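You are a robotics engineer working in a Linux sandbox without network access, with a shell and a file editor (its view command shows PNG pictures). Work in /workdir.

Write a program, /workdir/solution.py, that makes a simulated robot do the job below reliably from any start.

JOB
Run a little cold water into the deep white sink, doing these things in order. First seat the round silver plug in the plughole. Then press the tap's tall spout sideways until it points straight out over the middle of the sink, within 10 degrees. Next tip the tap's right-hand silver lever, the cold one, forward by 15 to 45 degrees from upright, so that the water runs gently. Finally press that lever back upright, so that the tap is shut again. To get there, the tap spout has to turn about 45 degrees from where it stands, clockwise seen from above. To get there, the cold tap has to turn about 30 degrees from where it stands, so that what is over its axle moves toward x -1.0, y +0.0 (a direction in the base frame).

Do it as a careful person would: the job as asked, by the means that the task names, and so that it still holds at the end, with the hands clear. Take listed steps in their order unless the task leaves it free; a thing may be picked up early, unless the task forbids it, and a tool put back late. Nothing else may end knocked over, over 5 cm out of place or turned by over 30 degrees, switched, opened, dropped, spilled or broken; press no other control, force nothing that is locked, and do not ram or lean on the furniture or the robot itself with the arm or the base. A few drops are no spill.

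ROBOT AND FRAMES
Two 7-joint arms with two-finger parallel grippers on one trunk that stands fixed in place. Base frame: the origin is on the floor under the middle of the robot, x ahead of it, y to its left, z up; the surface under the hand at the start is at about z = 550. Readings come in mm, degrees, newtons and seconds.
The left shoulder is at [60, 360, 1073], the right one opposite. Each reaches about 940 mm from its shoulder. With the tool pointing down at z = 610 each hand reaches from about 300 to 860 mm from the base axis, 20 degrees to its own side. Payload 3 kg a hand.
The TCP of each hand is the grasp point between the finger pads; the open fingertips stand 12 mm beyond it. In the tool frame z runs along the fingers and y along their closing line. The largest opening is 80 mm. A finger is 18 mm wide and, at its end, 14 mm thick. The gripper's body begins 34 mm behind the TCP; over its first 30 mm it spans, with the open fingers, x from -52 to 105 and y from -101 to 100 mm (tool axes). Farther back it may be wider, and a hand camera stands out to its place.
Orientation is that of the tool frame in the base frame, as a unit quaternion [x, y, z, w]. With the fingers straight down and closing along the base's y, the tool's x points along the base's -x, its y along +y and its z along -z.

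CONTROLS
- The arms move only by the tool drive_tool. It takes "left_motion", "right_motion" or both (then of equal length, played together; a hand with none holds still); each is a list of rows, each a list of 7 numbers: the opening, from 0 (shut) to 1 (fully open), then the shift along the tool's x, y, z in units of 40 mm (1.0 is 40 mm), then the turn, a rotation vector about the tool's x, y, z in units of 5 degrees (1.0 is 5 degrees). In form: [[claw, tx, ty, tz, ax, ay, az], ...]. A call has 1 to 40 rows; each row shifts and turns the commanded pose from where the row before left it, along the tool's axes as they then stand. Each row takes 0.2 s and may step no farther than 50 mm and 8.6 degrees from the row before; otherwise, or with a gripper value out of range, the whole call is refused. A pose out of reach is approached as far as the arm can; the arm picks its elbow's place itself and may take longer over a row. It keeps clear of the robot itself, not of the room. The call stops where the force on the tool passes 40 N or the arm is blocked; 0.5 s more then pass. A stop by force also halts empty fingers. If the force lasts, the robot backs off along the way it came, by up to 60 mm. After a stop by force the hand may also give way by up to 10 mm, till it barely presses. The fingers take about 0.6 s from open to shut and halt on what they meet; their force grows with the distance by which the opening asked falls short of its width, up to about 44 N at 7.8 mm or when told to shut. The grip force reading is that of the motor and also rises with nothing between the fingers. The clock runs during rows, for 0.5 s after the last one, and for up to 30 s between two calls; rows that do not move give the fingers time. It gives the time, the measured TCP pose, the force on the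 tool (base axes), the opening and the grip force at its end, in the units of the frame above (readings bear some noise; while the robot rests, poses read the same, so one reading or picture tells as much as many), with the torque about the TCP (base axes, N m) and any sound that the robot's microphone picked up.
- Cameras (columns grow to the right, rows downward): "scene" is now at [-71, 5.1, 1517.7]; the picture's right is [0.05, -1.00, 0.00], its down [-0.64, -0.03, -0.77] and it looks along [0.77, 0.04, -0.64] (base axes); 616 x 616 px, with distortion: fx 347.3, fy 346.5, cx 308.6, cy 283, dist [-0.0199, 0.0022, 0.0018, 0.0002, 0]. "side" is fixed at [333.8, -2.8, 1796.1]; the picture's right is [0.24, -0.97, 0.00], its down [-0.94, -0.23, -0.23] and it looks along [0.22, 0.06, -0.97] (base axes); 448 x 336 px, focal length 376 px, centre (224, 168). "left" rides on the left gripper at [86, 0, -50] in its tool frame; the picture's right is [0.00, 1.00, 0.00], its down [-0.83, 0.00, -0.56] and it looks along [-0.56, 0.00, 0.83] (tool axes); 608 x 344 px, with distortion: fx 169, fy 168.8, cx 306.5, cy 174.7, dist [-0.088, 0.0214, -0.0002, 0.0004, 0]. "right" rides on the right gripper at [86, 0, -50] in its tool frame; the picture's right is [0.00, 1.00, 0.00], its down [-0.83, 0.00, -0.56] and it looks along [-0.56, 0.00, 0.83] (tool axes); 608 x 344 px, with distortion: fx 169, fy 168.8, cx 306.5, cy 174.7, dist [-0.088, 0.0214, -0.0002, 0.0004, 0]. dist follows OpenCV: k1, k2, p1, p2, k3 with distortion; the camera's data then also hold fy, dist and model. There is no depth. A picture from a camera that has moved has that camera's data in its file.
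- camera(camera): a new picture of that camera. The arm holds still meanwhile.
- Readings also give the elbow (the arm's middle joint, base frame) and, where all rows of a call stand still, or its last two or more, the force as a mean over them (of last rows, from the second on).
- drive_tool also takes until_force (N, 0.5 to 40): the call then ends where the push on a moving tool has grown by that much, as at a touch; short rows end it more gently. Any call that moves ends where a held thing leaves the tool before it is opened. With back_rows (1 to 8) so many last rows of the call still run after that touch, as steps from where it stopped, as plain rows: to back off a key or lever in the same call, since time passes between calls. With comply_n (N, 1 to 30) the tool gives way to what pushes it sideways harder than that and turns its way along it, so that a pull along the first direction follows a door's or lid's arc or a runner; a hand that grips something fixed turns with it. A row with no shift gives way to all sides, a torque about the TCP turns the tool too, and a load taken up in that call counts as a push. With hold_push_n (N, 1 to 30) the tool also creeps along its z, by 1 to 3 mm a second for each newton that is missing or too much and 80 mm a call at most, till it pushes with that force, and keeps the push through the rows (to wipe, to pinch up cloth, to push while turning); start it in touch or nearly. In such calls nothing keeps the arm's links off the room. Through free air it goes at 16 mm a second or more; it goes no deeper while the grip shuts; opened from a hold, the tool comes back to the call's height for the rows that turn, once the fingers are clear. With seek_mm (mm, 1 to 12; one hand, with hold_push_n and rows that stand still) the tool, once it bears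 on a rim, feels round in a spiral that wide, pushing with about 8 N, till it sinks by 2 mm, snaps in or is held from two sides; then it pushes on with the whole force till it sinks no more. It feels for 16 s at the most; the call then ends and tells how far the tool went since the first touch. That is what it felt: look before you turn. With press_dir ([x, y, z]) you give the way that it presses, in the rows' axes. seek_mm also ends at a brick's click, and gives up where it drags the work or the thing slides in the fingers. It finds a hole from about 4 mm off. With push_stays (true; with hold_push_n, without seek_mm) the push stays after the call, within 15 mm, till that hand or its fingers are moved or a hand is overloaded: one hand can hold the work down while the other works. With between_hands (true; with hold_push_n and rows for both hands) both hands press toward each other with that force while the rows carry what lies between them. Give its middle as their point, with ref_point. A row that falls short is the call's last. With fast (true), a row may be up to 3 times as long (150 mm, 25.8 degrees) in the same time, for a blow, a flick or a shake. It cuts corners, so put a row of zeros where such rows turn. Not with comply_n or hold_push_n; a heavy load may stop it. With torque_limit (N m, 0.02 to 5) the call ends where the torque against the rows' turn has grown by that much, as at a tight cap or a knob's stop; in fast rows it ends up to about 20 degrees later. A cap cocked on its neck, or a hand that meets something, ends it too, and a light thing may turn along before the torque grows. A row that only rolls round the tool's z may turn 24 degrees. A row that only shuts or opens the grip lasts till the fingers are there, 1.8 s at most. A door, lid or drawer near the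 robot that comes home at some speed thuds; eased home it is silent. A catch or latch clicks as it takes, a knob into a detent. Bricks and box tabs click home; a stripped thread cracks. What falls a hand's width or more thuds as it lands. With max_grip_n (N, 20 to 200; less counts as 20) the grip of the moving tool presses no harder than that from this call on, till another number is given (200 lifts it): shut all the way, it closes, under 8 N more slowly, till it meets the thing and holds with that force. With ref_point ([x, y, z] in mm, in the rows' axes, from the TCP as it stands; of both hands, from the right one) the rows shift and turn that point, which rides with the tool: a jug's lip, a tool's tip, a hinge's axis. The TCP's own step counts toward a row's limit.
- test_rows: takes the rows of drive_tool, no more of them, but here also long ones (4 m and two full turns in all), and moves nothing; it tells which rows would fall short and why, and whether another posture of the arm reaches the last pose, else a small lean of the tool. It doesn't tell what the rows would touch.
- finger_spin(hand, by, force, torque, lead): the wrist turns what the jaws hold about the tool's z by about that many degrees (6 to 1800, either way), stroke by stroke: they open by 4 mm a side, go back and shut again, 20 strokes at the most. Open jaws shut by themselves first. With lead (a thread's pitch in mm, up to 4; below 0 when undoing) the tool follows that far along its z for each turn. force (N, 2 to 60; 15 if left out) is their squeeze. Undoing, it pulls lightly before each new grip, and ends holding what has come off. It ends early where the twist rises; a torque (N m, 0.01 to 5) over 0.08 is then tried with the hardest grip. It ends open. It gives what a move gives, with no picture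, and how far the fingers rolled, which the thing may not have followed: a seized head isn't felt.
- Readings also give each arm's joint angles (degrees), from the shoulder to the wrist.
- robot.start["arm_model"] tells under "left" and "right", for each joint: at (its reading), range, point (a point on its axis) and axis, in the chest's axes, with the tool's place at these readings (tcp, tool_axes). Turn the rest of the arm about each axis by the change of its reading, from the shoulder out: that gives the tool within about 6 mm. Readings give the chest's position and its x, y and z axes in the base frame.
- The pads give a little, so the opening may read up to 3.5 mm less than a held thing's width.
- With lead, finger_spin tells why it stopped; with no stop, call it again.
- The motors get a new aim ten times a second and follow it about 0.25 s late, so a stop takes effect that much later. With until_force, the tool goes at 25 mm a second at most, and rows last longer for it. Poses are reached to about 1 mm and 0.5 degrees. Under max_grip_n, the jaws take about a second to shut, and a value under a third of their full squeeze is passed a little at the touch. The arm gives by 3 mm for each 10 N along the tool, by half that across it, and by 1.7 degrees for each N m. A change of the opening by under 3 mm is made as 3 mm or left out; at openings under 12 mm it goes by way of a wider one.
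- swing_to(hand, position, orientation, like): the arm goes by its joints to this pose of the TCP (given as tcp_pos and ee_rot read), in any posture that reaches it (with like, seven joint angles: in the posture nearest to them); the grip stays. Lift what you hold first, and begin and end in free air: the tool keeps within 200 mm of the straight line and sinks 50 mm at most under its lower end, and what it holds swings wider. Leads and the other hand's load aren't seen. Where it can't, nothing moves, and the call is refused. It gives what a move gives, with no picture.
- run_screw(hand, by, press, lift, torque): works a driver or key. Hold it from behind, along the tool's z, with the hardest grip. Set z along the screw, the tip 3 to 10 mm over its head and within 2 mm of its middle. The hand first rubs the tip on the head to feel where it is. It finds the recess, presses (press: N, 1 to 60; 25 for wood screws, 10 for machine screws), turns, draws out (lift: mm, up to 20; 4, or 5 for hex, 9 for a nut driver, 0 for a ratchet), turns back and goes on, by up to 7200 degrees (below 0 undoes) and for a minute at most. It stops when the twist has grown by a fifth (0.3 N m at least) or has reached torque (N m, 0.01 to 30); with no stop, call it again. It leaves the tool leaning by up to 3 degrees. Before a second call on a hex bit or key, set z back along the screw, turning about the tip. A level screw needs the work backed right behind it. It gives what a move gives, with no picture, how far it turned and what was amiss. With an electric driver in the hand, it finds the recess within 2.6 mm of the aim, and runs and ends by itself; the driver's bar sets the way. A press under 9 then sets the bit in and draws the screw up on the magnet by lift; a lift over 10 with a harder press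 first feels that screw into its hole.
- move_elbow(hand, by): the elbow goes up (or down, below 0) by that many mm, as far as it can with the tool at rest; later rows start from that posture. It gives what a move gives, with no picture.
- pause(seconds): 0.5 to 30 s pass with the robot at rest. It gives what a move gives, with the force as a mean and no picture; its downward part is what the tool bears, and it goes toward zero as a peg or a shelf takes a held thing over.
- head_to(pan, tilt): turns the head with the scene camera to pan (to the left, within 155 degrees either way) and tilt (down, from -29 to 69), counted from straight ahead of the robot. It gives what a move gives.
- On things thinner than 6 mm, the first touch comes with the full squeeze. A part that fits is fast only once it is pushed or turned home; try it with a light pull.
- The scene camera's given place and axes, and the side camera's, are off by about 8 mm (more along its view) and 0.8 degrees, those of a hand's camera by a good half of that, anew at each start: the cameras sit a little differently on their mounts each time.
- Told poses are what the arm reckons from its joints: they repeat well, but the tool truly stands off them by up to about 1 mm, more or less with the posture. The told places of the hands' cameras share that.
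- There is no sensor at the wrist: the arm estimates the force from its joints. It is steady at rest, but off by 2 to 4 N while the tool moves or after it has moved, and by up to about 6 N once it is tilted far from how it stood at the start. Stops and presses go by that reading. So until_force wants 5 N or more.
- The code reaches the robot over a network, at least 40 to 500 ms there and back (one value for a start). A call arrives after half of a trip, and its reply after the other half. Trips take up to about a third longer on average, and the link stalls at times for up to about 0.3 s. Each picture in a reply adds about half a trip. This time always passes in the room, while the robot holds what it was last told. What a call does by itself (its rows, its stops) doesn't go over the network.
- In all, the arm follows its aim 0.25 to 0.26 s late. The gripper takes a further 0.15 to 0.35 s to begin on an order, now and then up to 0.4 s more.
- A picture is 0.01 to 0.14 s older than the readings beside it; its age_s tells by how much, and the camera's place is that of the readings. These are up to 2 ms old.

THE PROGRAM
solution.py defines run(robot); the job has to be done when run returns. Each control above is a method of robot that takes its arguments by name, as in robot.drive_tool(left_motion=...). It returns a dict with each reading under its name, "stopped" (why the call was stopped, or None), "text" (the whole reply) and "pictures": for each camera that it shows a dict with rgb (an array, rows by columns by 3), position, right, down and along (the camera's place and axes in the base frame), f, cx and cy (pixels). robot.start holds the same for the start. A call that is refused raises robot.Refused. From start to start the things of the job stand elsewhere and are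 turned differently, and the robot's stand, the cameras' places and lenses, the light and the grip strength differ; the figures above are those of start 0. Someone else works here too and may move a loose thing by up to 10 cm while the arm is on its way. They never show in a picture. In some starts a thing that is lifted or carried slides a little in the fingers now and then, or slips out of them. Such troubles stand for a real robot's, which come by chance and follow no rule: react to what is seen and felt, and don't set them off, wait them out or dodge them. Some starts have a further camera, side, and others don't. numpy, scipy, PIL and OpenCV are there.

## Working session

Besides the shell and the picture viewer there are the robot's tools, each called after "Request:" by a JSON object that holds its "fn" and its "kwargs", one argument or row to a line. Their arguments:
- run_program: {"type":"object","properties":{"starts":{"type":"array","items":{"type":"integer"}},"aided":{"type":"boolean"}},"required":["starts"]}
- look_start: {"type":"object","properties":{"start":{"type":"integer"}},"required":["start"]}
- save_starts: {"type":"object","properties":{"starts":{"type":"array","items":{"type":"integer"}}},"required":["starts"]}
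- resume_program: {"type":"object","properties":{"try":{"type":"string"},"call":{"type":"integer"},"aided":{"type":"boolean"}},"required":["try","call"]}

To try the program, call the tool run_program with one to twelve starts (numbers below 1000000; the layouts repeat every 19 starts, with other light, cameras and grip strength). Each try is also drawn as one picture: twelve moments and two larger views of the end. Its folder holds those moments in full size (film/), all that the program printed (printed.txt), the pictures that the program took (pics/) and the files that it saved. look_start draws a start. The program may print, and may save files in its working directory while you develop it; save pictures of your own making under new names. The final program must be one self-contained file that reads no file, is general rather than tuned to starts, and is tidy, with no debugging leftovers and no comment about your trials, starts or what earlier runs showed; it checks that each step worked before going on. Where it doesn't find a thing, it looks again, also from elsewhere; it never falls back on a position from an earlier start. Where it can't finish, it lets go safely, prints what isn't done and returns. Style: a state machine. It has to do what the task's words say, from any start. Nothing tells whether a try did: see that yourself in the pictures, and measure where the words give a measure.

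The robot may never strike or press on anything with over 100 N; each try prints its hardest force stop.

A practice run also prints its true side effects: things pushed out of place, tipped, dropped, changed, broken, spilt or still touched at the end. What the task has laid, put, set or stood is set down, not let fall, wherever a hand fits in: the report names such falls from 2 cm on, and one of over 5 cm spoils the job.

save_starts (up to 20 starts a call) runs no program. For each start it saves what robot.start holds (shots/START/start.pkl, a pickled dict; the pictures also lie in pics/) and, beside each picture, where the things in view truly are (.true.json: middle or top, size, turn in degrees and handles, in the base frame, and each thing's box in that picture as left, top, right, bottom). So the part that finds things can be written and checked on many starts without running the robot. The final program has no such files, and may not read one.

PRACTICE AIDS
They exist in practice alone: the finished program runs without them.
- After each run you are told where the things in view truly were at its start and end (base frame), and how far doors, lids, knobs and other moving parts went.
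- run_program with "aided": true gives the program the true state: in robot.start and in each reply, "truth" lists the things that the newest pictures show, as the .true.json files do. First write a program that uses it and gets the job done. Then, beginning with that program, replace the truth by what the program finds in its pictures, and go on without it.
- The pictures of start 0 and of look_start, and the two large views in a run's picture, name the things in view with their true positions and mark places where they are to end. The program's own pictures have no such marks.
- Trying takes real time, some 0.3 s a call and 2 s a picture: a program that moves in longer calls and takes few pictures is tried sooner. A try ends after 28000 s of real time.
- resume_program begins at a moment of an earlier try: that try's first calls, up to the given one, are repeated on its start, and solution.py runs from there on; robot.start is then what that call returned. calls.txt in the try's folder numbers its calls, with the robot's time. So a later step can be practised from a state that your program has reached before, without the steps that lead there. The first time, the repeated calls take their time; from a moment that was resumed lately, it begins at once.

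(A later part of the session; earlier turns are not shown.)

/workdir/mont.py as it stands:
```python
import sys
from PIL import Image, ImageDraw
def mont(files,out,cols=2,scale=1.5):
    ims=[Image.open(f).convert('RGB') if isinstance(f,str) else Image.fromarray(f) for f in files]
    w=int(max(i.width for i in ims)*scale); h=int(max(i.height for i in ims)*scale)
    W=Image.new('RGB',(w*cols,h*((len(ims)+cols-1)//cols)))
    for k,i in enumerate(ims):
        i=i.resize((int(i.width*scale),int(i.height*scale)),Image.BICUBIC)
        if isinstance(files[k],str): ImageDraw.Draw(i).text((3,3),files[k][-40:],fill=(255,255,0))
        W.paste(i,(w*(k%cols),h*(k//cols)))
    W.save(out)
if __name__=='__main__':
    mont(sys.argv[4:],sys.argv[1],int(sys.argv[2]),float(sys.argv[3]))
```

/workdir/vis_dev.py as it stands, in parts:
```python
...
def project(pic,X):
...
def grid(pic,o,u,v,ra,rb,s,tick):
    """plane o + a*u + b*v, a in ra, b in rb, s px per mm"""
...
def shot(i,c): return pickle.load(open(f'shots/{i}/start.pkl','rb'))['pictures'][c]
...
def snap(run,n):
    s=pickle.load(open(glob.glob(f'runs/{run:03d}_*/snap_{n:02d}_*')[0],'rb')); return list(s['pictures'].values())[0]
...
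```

```bash
cd /workdir; grep -E "^(left|right) (go|grip|push)|truth|sound|hardest|leant|water" runs/005_start0/printed.txt | sed -e "s/('plug', \[[^]]*\]), //; s/('tap spout', /sp /; s/('cold tap', /ct /; s/ op .* q / q /; s/stop None \[\]//" | cut -c1-160 | head -48; python3 - <<'E'
from vis_dev import *; from mont import mont
mont([snap(5,n)['rgb'] for n in (1,3,5,8,10,12,13,17,18,21,23,24)],'my/a.png',3,1)
mont([snap(5,n)['rgb'][100:480,150:530] for n in (2,9,11,19,25)]+[snap(5,20)['rgb']],'my/b.png',3,1.3)
E
```

```text
right go [ 606.4 -208.3 1287.4] t 48.1 p [605.6, -208.6, 1288.3] F [-0.2, -0.5, -0.6] q [29.1, -17.6, -15.7, 118.0, 21.2, 46.2, -42.7] 
   truth 1 right [sp 45.0), ct -0.0)]
   truth 2 scene [sp 45.0), ct -0.0)]
right go [ 665.5 -149.2 1187.8] t 51.4 p [665.4, -148.8, 1187.4] F [0.3, -0.3, -1.4] q [32.7, -2.5, -15.2, 116.8, 31.9, 33.0, -49.5] 
   truth 3 right [sp 45.0), ct -0.0)]
right go [ 646.4 -130.2 1187.8] t 54.5 p [646.5, -129.8, 1187.4] F [1.8, -0.4, -1.2] q [33.5, -4.6, -13.5, 119.5, 29.7, 31.5, -46.1] 
   truth 4 right [sp 45.0), ct -0.0)]
right go [ 601.3  -82.1 1187.8] t 59.1 p [602.1, -82.2, 1188.0] F [2.6, 0.0, -0.8] q [24.7, -9.1, 2.3, 127.0, -9.2, 22.7, 13.4] 
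   truth 5 right [sp 22.5), ct -0.0)]
   truth 6 scene [sp 22.5), ct -0.0)]
right go [ 580.9  -28.  1187.8] t 64.2 p [581.1, -27.2, 1187.1] F [1.2, 1.2, -2.0] q [19.8, -5.6, 15.6, 119.1, -35.3, 37.6, 58.7] 
   truth 7 right [sp 1.0), ct -0.0)]
right go [ 516.7  -60.  1264.4] t 66.6 p [517.1, -60.9, 1264.2] F [3.1, 0.9, -0.1] q [22.1, -20.4, 14.1, 123.6, -25.3, 45.8, 49.7] 
   truth 8 right [sp 1.0), ct -0.0)]
   truth 9 scene [sp 1.0), ct -0.0)]
right go [ 692.4 -157.9 1066.7] t 71.4 p [693.2, -157.0, 1068.0] F [2.4, 1.0, -0.8] q [61.6, 17.1, -53.3, 113.5, 75.5, 48.5, -119.5] 
   truth 10 right [sp 1.0), ct -0.0)]
   truth 11 scene [sp 1.0), ct -0.0)]
right go [ 718.1 -109.5 1015.5] t 74.4 p [717.9, -111.1, 1014.6] F [3.4, -0.7, -0.4] q [58.4, 28.7, -48.2, 107.0, 85.6, 48.9, -121.9] 
   truth 12 right [sp 1.0), ct -0.0)]
right go [769. -74. 978.] t 77.2 p [770.5, -78.5, 980.8] F [4.0, -8.2, 3.7] q [51.3, 40.9, -42.7, 93.2, 89.3, 50.5, -118.7] 
   truth 13 right [sp 1.0), ct 0.2)]
right go [757. -74. 978.] t 79.8 p [756.1, -70.0, 976.3] F [2.4, -4.9, 1.5] q [54.1, 40.0, -43.8, 95.9, 90.4, 49.5, -119.7] 
   truth 14 right [sp 1.0), ct 12.9)]
right go [747. -74. 978.] t 82.4 p [746.8, -72.8, 977.2] F [3.8, -0.9, 0.1] q [55.2, 38.2, -44.0, 98.4, 90.3, 48.6, -120.7] 
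   truth 15 right [sp 1.0), ct 18.7)]
right go [737. -74. 978.] t 85.0 p [736.5, -74.0, 977.8] F [3.4, 0.6, -0.5] q [55.9, 36.4, -44.0, 100.6, 90.1, 48.3, -121.9] 
   truth 16 right [sp 1.0), ct 24.0)]
right go [723. -74. 978.] t 87.7 p [723.6, -75.2, 977.9] F [4.3, -1.3, 0.2] q [57.2, 34.1, -43.9, 103.8, 90.9, 46.7, -123.5] 
   truth 17 right [sp 1.0), ct 30.5)]
right go [ 718.1 -109.5 1015.5] t 90.3 p [716.8, -107.6, 1015.0] F [2.5, -0.1, -2.2] q [58.9, 28.5, -48.2, 107.3, 86.1, 48.2, -122.0] 
   truth 18 right [sp 1.0), ct 30.6)]
   truth 19 scene [sp 1.0), ct 30.6)]
   truth 20 side [sp 1.0), ct 30.6)]
right go [665. -74. 972.] t 94.8 p [664.7, -75.2, 972.3] F [1.5, -1.9, -1.3] q [64.3, 26.0, -45.8, 115.5, 92.3, 41.7, -128.1] 
   truth 21 right [sp 1.0), ct 30.6)]
right go [702. -74. 978.] t 99.0 p [701.6, -73.3, 979.2] F [-2.2, -0.3, 0.5] q [60.3, 30.8, -44.8, 108.2, 90.9, 44.6, -124.4] 
   truth 22 right [sp 1.0), ct 11.7)]
right go [727. -74. 978.] t 105.8 p [715.1, -73.0, 979.6] F [-4.7, -0.5, -0.3] q [58.4, 32.9, -44.2, 105.3, 90.3, 45.8, -123.1] stop stopped in row 26 (right ha
   truth 23 right [sp 1.0), ct -0.0)]
right go [ 718.1 -109.5 1015.5] t 108.7 p [719.9, -109.8, 1013.9] F [1.3, -1.5, -2.1] q [56.4, 28.1, -45.6, 106.7, 84.9, 47.9, -121.9] 
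   truth 24 right [sp 1.0), ct -0.0)]
   truth 25 scene [sp 1.0), ct -0.0)]
```

View /workdir/my/a.png

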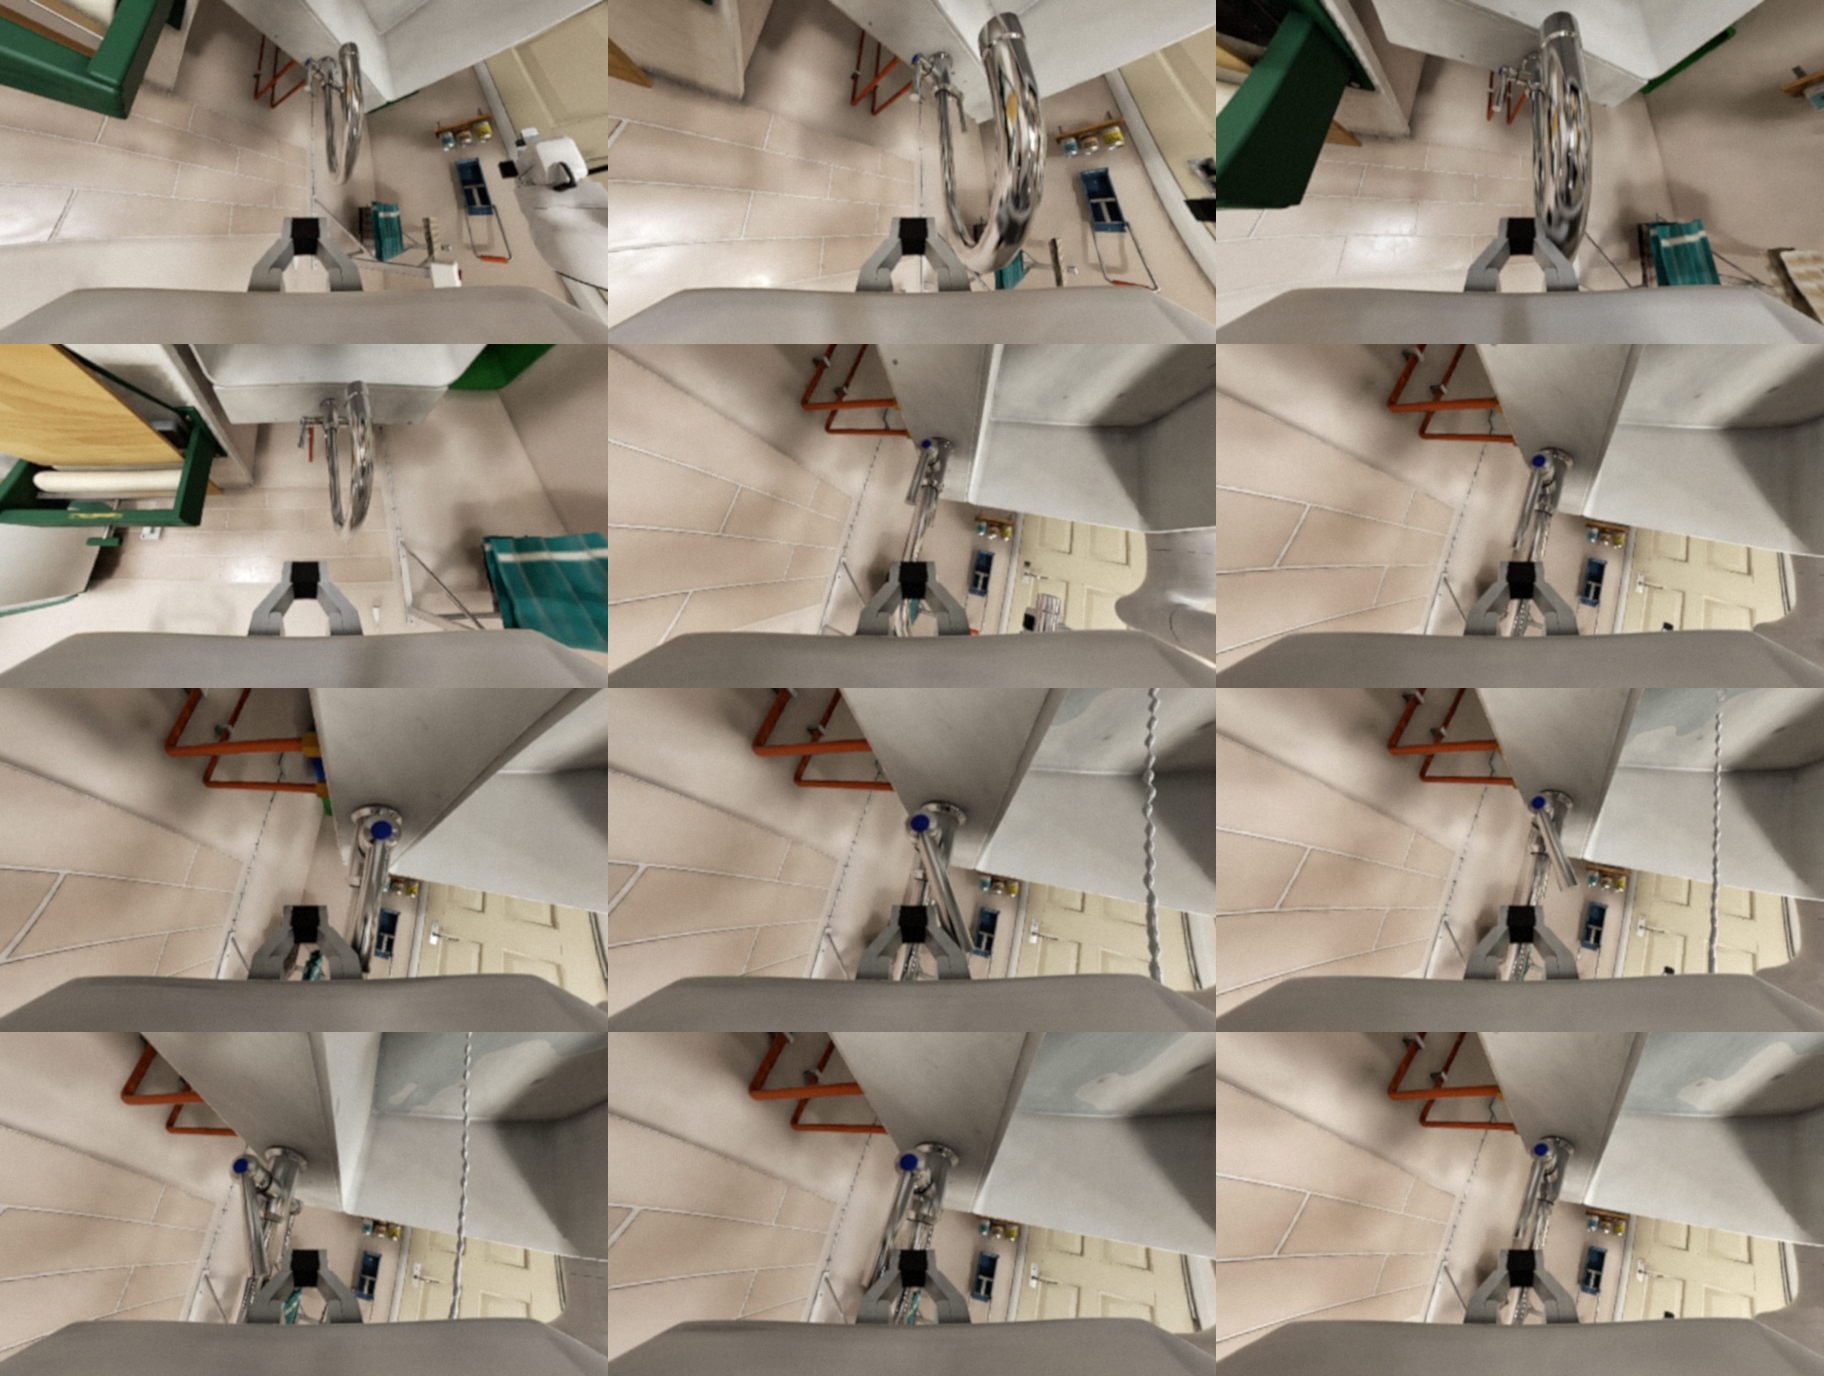

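View /workdir/my/b.png

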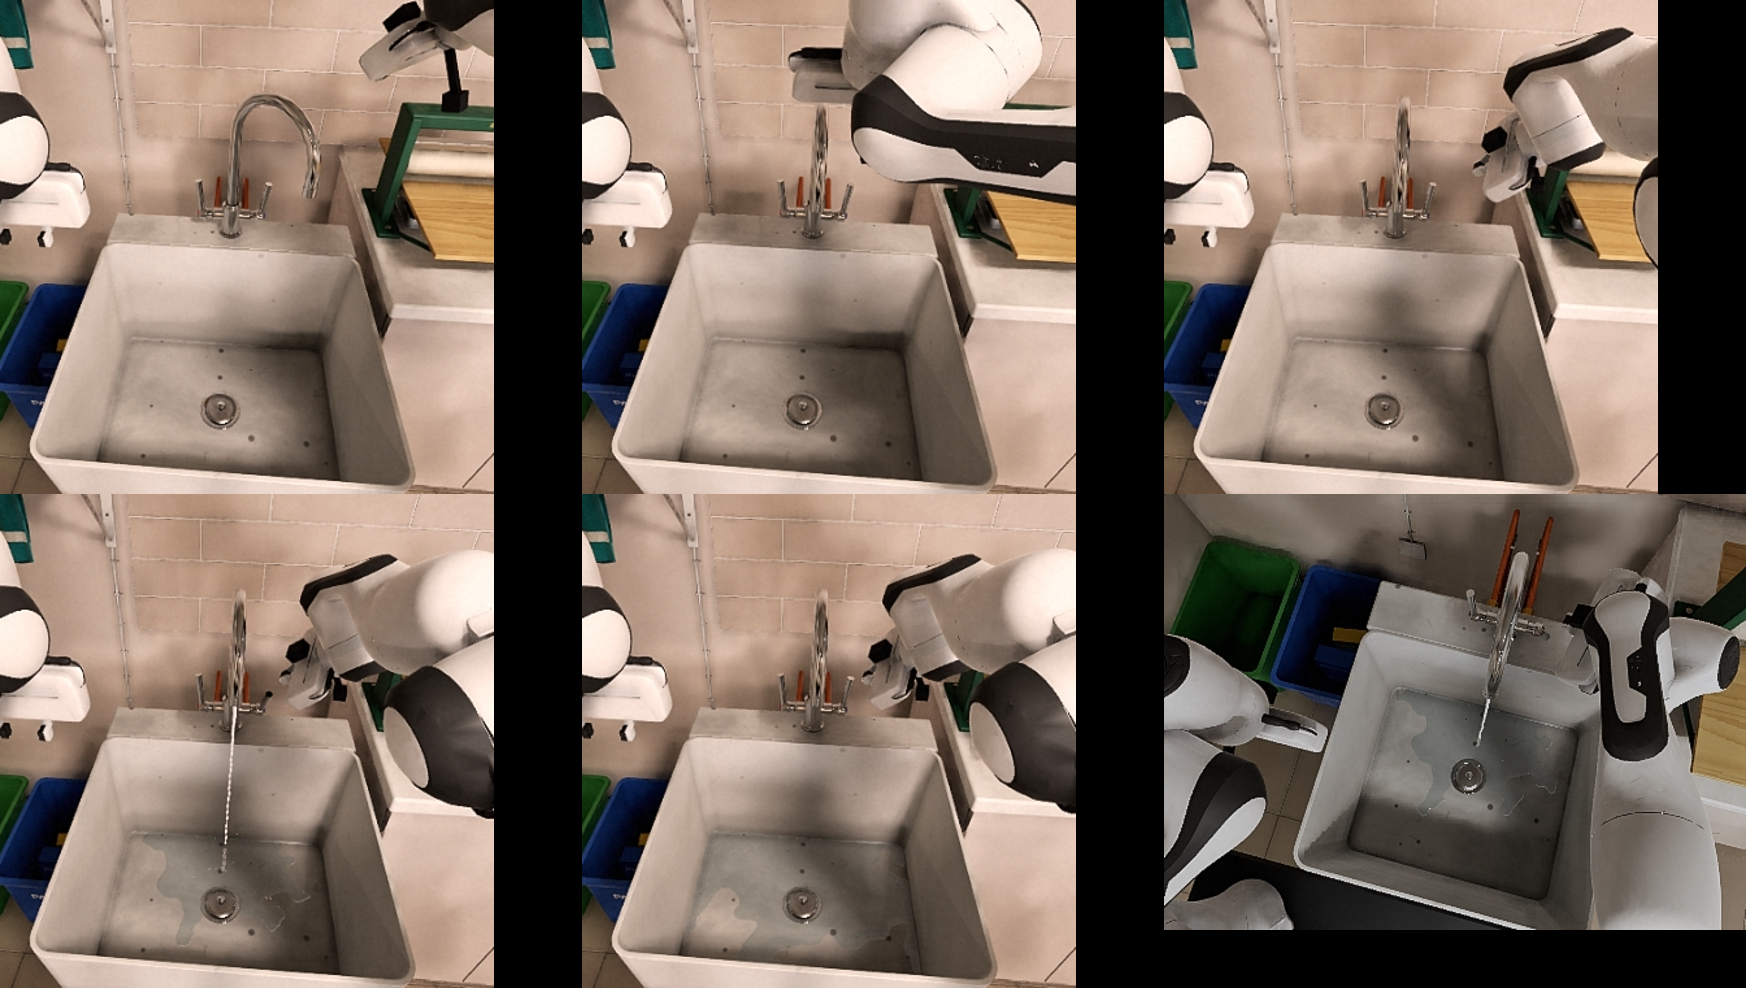

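```bash
cd /workdir; python3 - <<'E'
from vis_dev import *; from mont import mont
ims=[shot(i,c)['rgb'][205:295,180:435] for i,c in[(0,'left'),(0,'right'),(1,'left'),(2,'left'),(9,'right'),(15,'right')]]+[snap(3,6)['rgb'][205:295,180:435],snap(3,7)['rgb'][205:295,180:435]]
mont(ims,'my/a.png',2,3.5)
E
```

```text
(no output)
```

View /workdir/my/a.png

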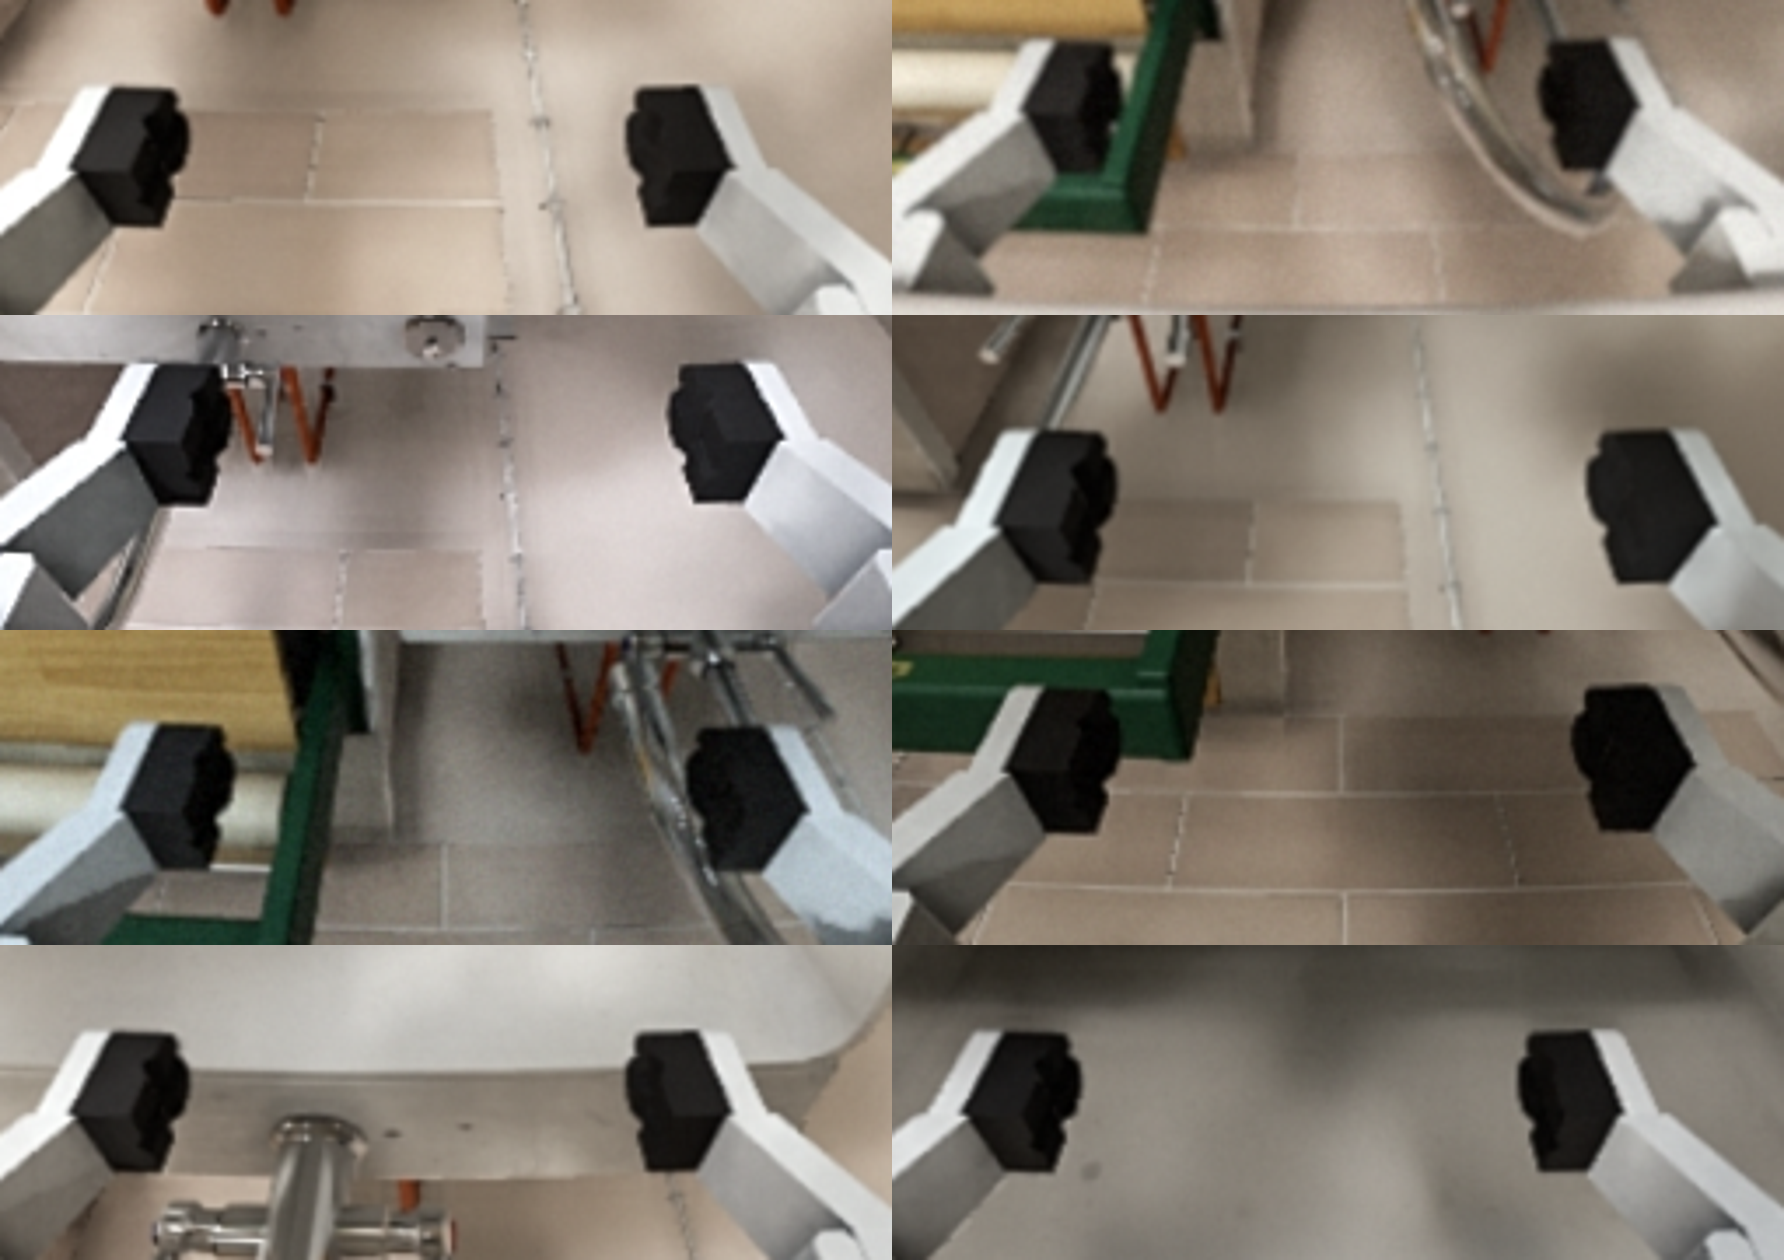

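Request:
{"fn": "save_starts", "kwargs": {
  "starts": [19,20,21,22,23,24,25,26,27,28,29,30,31,32,33,34,35,36,37,38]
}}

```text
shots/19: start.pkl, pics/000_scene.true.json, pics/000_right.true.json, pics/000_left.true.json, pics/000_side.true.json
shots/20: start.pkl, pics/000_scene.true.json, pics/000_right.true.json, pics/000_left.true.json, pics/000_side.true.json
shots/21: start.pkl, pics/000_scene.true.json, pics/000_right.true.json, pics/000_left.true.json, pics/000_side.true.json
shots/22: start.pkl, pics/000_scene.true.json, pics/000_right.true.json, pics/000_left.true.json, pics/000_side.true.json
shots/23: start.pkl, pics/000_scene.true.json, pics/000_right.true.json, pics/000_left.true.json, pics/000_side.true.json
shots/24: start.pkl, pics/000_scene.true.json, pics/000_right.true.json, pics/000_left.true.json, pics/000_side.true.json
shots/25: start.pkl, pics/000_scene.true.json, pics/000_right.true.json, pics/000_left.true.json, pics/000_side.true.json
shots/26: start.pkl, pics/000_scene.true.json, pics/000_right.true.json, pics/000_left.true.json, pics/000_side.true.json
shots/27: start.pkl, pics/000_scene.true.json, pics/000_right.true.json, pics/000_left.true.json, pics/000_side.true.json
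shots/28: start.pkl, pics/000_scene.true.json, pics/000_right.true.json, pics/000_left.true.json, pics/000_side.true.json
shots/29: start.pkl, pics/000_scene.true.json, pics/000_right.true.json, pics/000_left.true.json, pics/000_side.true.json
shots/30: start.pkl, pics/000_scene.true.json, pics/000_right.true.json, pics/000_left.true.json, pics/000_side.true.json
shots/31: start.pkl, pics/000_scene.true.json, pics/000_right.true.json, pics/000_left.true.json, pics/000_side.true.json
shots/32: start.pkl, pics/000_scene.true.json, pics/000_right.true.json, pics/000_left.true.json, pics/000_side.true.json
shots/33: start.pkl, pics/000_scene.true.json, pics/000_right.true.json, pics/000_left.true.json, pics/000_side.true.json
shots/34: start.pkl, pics/000_scene.true.json, pics/000_right.true.json, pics/000_left.true.json, pics/000_side.true.json
shots/35: start.pkl, pics/000_scene.true.json, pics/000_right.true.json, pics/000_left.true.json, pics/000_side.true.json
shots/36: start.pkl, pics/000_scene.true.json, pics/000_right.true.json, pics/000_left.true.json, pics/000_side.true.json
shots/37: start.pkl, pics/000_scene.true.json, pics/000_right.true.json, pics/000_left.true.json, pics/000_side.true.json
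shots/38: start.pkl, pics/000_scene.true.json, pics/000_right.true.json, pics/000_left.true.json, pics/000_side.true.json
```

```bash
cd /workdir; cat > padfit.py <<'E'
import numpy as np, cv2, pickle, itertools
from scipy.ndimage import map_coordinates
from scipy.spatial.transform import Rotation as Rot
from vis_dev import project
def unit(v): return v/np.linalg.norm(v,axis=-1,keepdims=True)
D=[]
for i in range(39):
    s=pickle.load(open(f'shots/{i}/start.pkl','rb'))
    for h in('left','right'):
        p=dict(s['pictures'][h]); R=Rot.from_quat(s[h+'_ee_rot']).as_matrix(); t=np.array(s[h+'_tcp_pos'])
        if i<3: print(np.round(R.T@(p['position']-t),1),np.round(R.T@p['along'],3),s[h+'_opening'])
        p.update(position=np.array([86.,0,-50]),right=np.array([0,1.,0]),down=unit(np.array([-.8272,0,-.5619])),along=unit(np.array([-.5619,0,.8272])))
        g=cv2.GaussianBlur(np.sqrt(p['rgb'].astype(np.float32).max(2)),(0,0),.8); D.append((p,g))
def outline(par):
    hx,yi,yo,zt,zb=par
    V=np.array([[hx,yi+1,zt],[hx,yo,zt],[hx,yo,zb],[-hx,yo,zb],[-hx,yi+1,zb]]); t=np.linspace(.15,.85,6)[:,None]
    P=np.vstack([a+(b-a)*t for a,b in zip(V,V[1:])]); T=np.repeat(np.diff(V,axis=0),6,0)
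    N=unit(np.cross(T,P-[86,0,-50]))
    return np.vstack([P,P*[1,-1,1]]),np.vstack([N,N*[1,-1,1]])
def score(d,par,S):
    p,g=d; P,N=outline(par)
    def at(X):
        uv=project(p,X[None]-S[:,None]); return map_coordinates(g,[uv[...,1],uv[...,0]],order=1,mode='nearest')
    return np.clip(at(P+.7*N)-at(P-.7*N),-3,8).mean(1)
def best(d,par,s0=np.zeros(3),span=14,n=7):
    while span>.05:
        G=s0+np.array(list(itertools.product(np.linspace(-span,span,2*n+1),repeat=3))); sc=score(d,par,G); s0=G[sc.argmax()]; span*=1.3/n if n>2 else .5; n=2
    return s0,sc.max()
par=np.array([8.7,41.5,50,12,-6.])
S=np.array([best(d,par,n=10)[0] for d in D])
from scipy.optimize import minimize
for it in range(4):
    print(par.round(2),S.mean(0).round(2),S.std(0).round(2))
    S0=S-S.mean(0)
    par=minimize(lambda q:-np.mean([score(d,q,s[None])[0] for d,s in zip(D,S0)]),par+np.array([0,0,0,-1,-1])*(S.mean(0)[2]+S.mean(0)[0]*.6),method='Nelder-Mead',options=dict(initial_simplex=None,maxfev=300)).x
    r=[best(d,par,n=10) for d in D]; S=np.array([x[0] for x in r])
print(par.round(2),S.mean(0).round(2),S.std(0).round(2),np.abs(S).max(0),np.sort([x[1] for x in r]).round(1)[[0,1,2,20,40,-1]]); print(S[:6].round(1))
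from mont import mont
ims=[]
for k in(0,1,2,4,19,31):
    p=D[k][0]; im=cv2.resize(p['rgb'][205:295,180:435],None,fx=3.5,fy=3.5,interpolation=cv2.INTER_CUBIC)
    for u in (project(p,outline(par)[0]-S[k])-[179.5,204.5])*3.5: cv2.circle(im,(int(u[0]),int(u[1])),1,(255,0,0),-1)
    ims.append(im)
mont(ims,'my/a.png',2,1)
E
time python3 padfit.py
```

```text
[ 86.1  -0.2 -50. ] [-0.563  0.     0.826] 80.0
[ 86.5   0.7 -50.1] [-0.563 -0.001  0.826] 80.0
[ 86.7   0.  -49.5] [-0.563  0.     0.827] 80.0
[ 86.4  -0.7 -50.3] [-0.561  0.     0.828] 80.0
[ 86.2  -0.3 -49.5] [-0.562  0.002  0.827] 80.2
[ 85.4   0.6 -50.2] [-0.562  0.     0.828] 80.2
[ 8.7 41.5 50.  12.  -6. ] [ 1.65  0.75 -2.03] [3.83 3.02 5.71]
[ 9.43 40.23 48.74  9.4  -4.58] [-0.14  0.67  0.02] [3.7  2.96 5.62]
[ 9.45 40.11 48.76  9.5  -4.48] [-0.1   0.67  0.09] [3.7  2.96 5.62]
[ 9.46 40.1  48.75  9.5  -4.48] [-0.1   0.67  0.1 ] [3.7  2.96 5.62]
[ 9.46 40.11 48.75  9.51 -4.48] [-0.1   0.67  0.1 ] [3.7  2.96 5.62] [ 9.480625  6.88625  11.256875] [3.7 4.1 4.1 4.9 5.5 6.5]
[[  3.1   6.8  -1.4]
 [  2.    1.  -10.7]
 [ -2.1  -1.1  -5.3]
 [  3.    0.2   6.6]
 [  0.4  -2.6   6.5]
 [ -0.9  -0.1   5.1]]
real	0m44.067s
user	0m37.071s
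sys	0m6.753s
```

View /workdir/my/a.png

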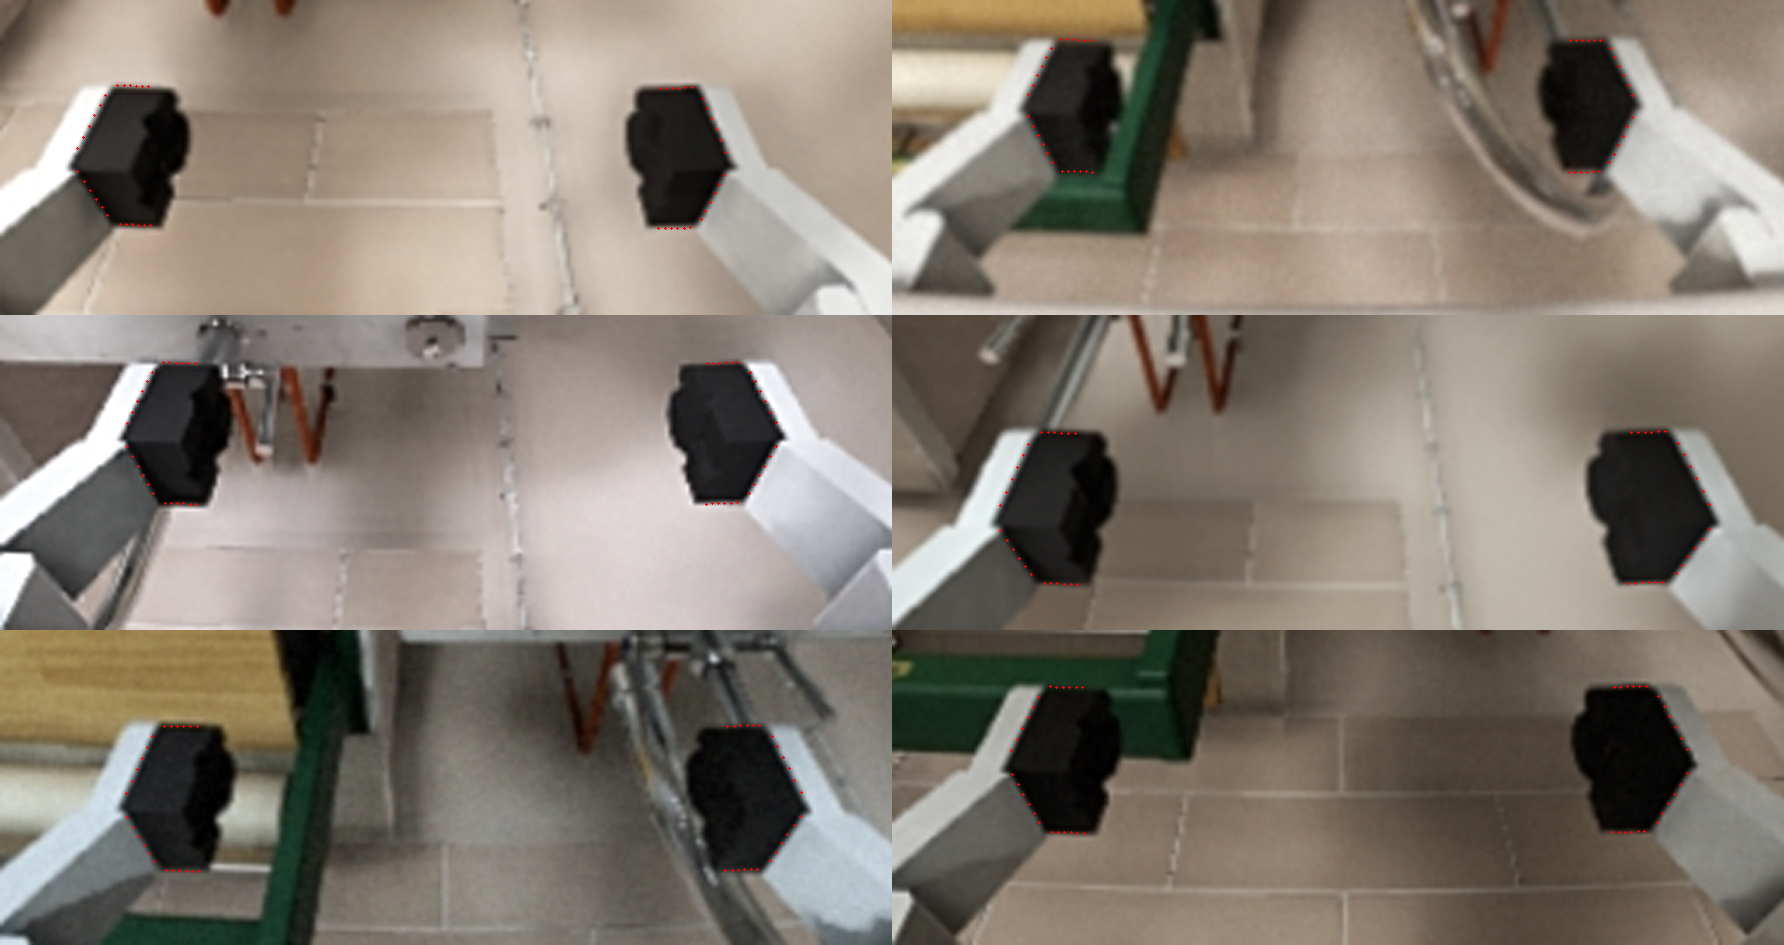

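```bash
cd /workdir; python3 - <<'E'
from vis_dev import *; from mont import mont
from scipy.spatial.transform import Rotation as Rot
for f in sorted(glob.glob('runs/003_start0/snap_*left*'))[:5]+sorted(glob.glob('runs/005_start0/snap_*right*'))[:5]:
    s=pickle.load(open(f,'rb')); h,p=list(s['pictures'].items())[0]; R=Rot.from_quat(s[h+'_ee_rot']).as_matrix()
    print(h,np.round(R.T@(p['position']-s[h+'_tcp_pos']),1),np.round(R.T@p['along'],3))
def cal(run,n,sh=np.array([3.1,6.8,-1.4])):
    s=pickle.load(open(glob.glob(f'runs/{run:03d}_*/snap_{n:02d}_*')[0],'rb')); h,p=list(s['pictures'].items())[0]; R=Rot.from_quat(s[h+'_ee_rot']).as_matrix()
    p['position']=p['position']+R@sh; return p
ims=[]
for r,n,o in[(3,2,[734,220,863]),(3,3,[734,220,863]),(4,2,[734,220,863]),(3,3,[734,220,887]),(3,8,[465,0,551]),(3,9,[465,0,551]),(4,6,[465,0,551]),(4,11,[465,0,553])]:
    ims.append(grid(cal(r,n),o,[0,-1,0],[-1,0,0],(-55,55),(-55,55),4,10))
ims.append(grid(cal(3,5),[734,220,860],[0,-1,0],[0,0,-1],(-55,55),(-55,55),4,10))
ims.append(grid(cal(4,2),[734,220,860],[0,-1,0],[0,0,-1],(-55,55),(-55,55),4,10))
ims.append(grid(cal(4,6),[464,-1,630],[0,-1,0],[-1,0,0],(-55,55),(-55,55),4,10))
ims.append(grid(cal(4,10),[465,0,553],[0,-1,0],[-1,0,0],(-55,55),(-55,55),4,10))
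mont(ims,'my/a.png',4,1)
E
```

```text
left [ 85.7   0.1 -49.5] [-0.563  0.     0.826]
left [ 86.2   0.2 -49.4] [-0.563 -0.001  0.826]
left [ 85.9  -0.1 -48.8] [-0.561 -0.001  0.828]
left [ 86.3   0.4 -49.8] [-0.561 -0.     0.828]
left [ 85.5   0.1 -50.4] [-0.561 -0.002  0.828]
right [ 86.    0.4 -49.2] [-0.562 -0.003  0.827]
right [ 86.    0.8 -49.1] [-0.562 -0.002  0.827]
right [ 86.2   0.1 -50.1] [-0.562 -0.002  0.827]
right [ 86.4   0.5 -50.6] [-0.563 -0.002  0.827]
right [ 86.3   0.1 -50.5] [-0.563 -0.     0.826]
```

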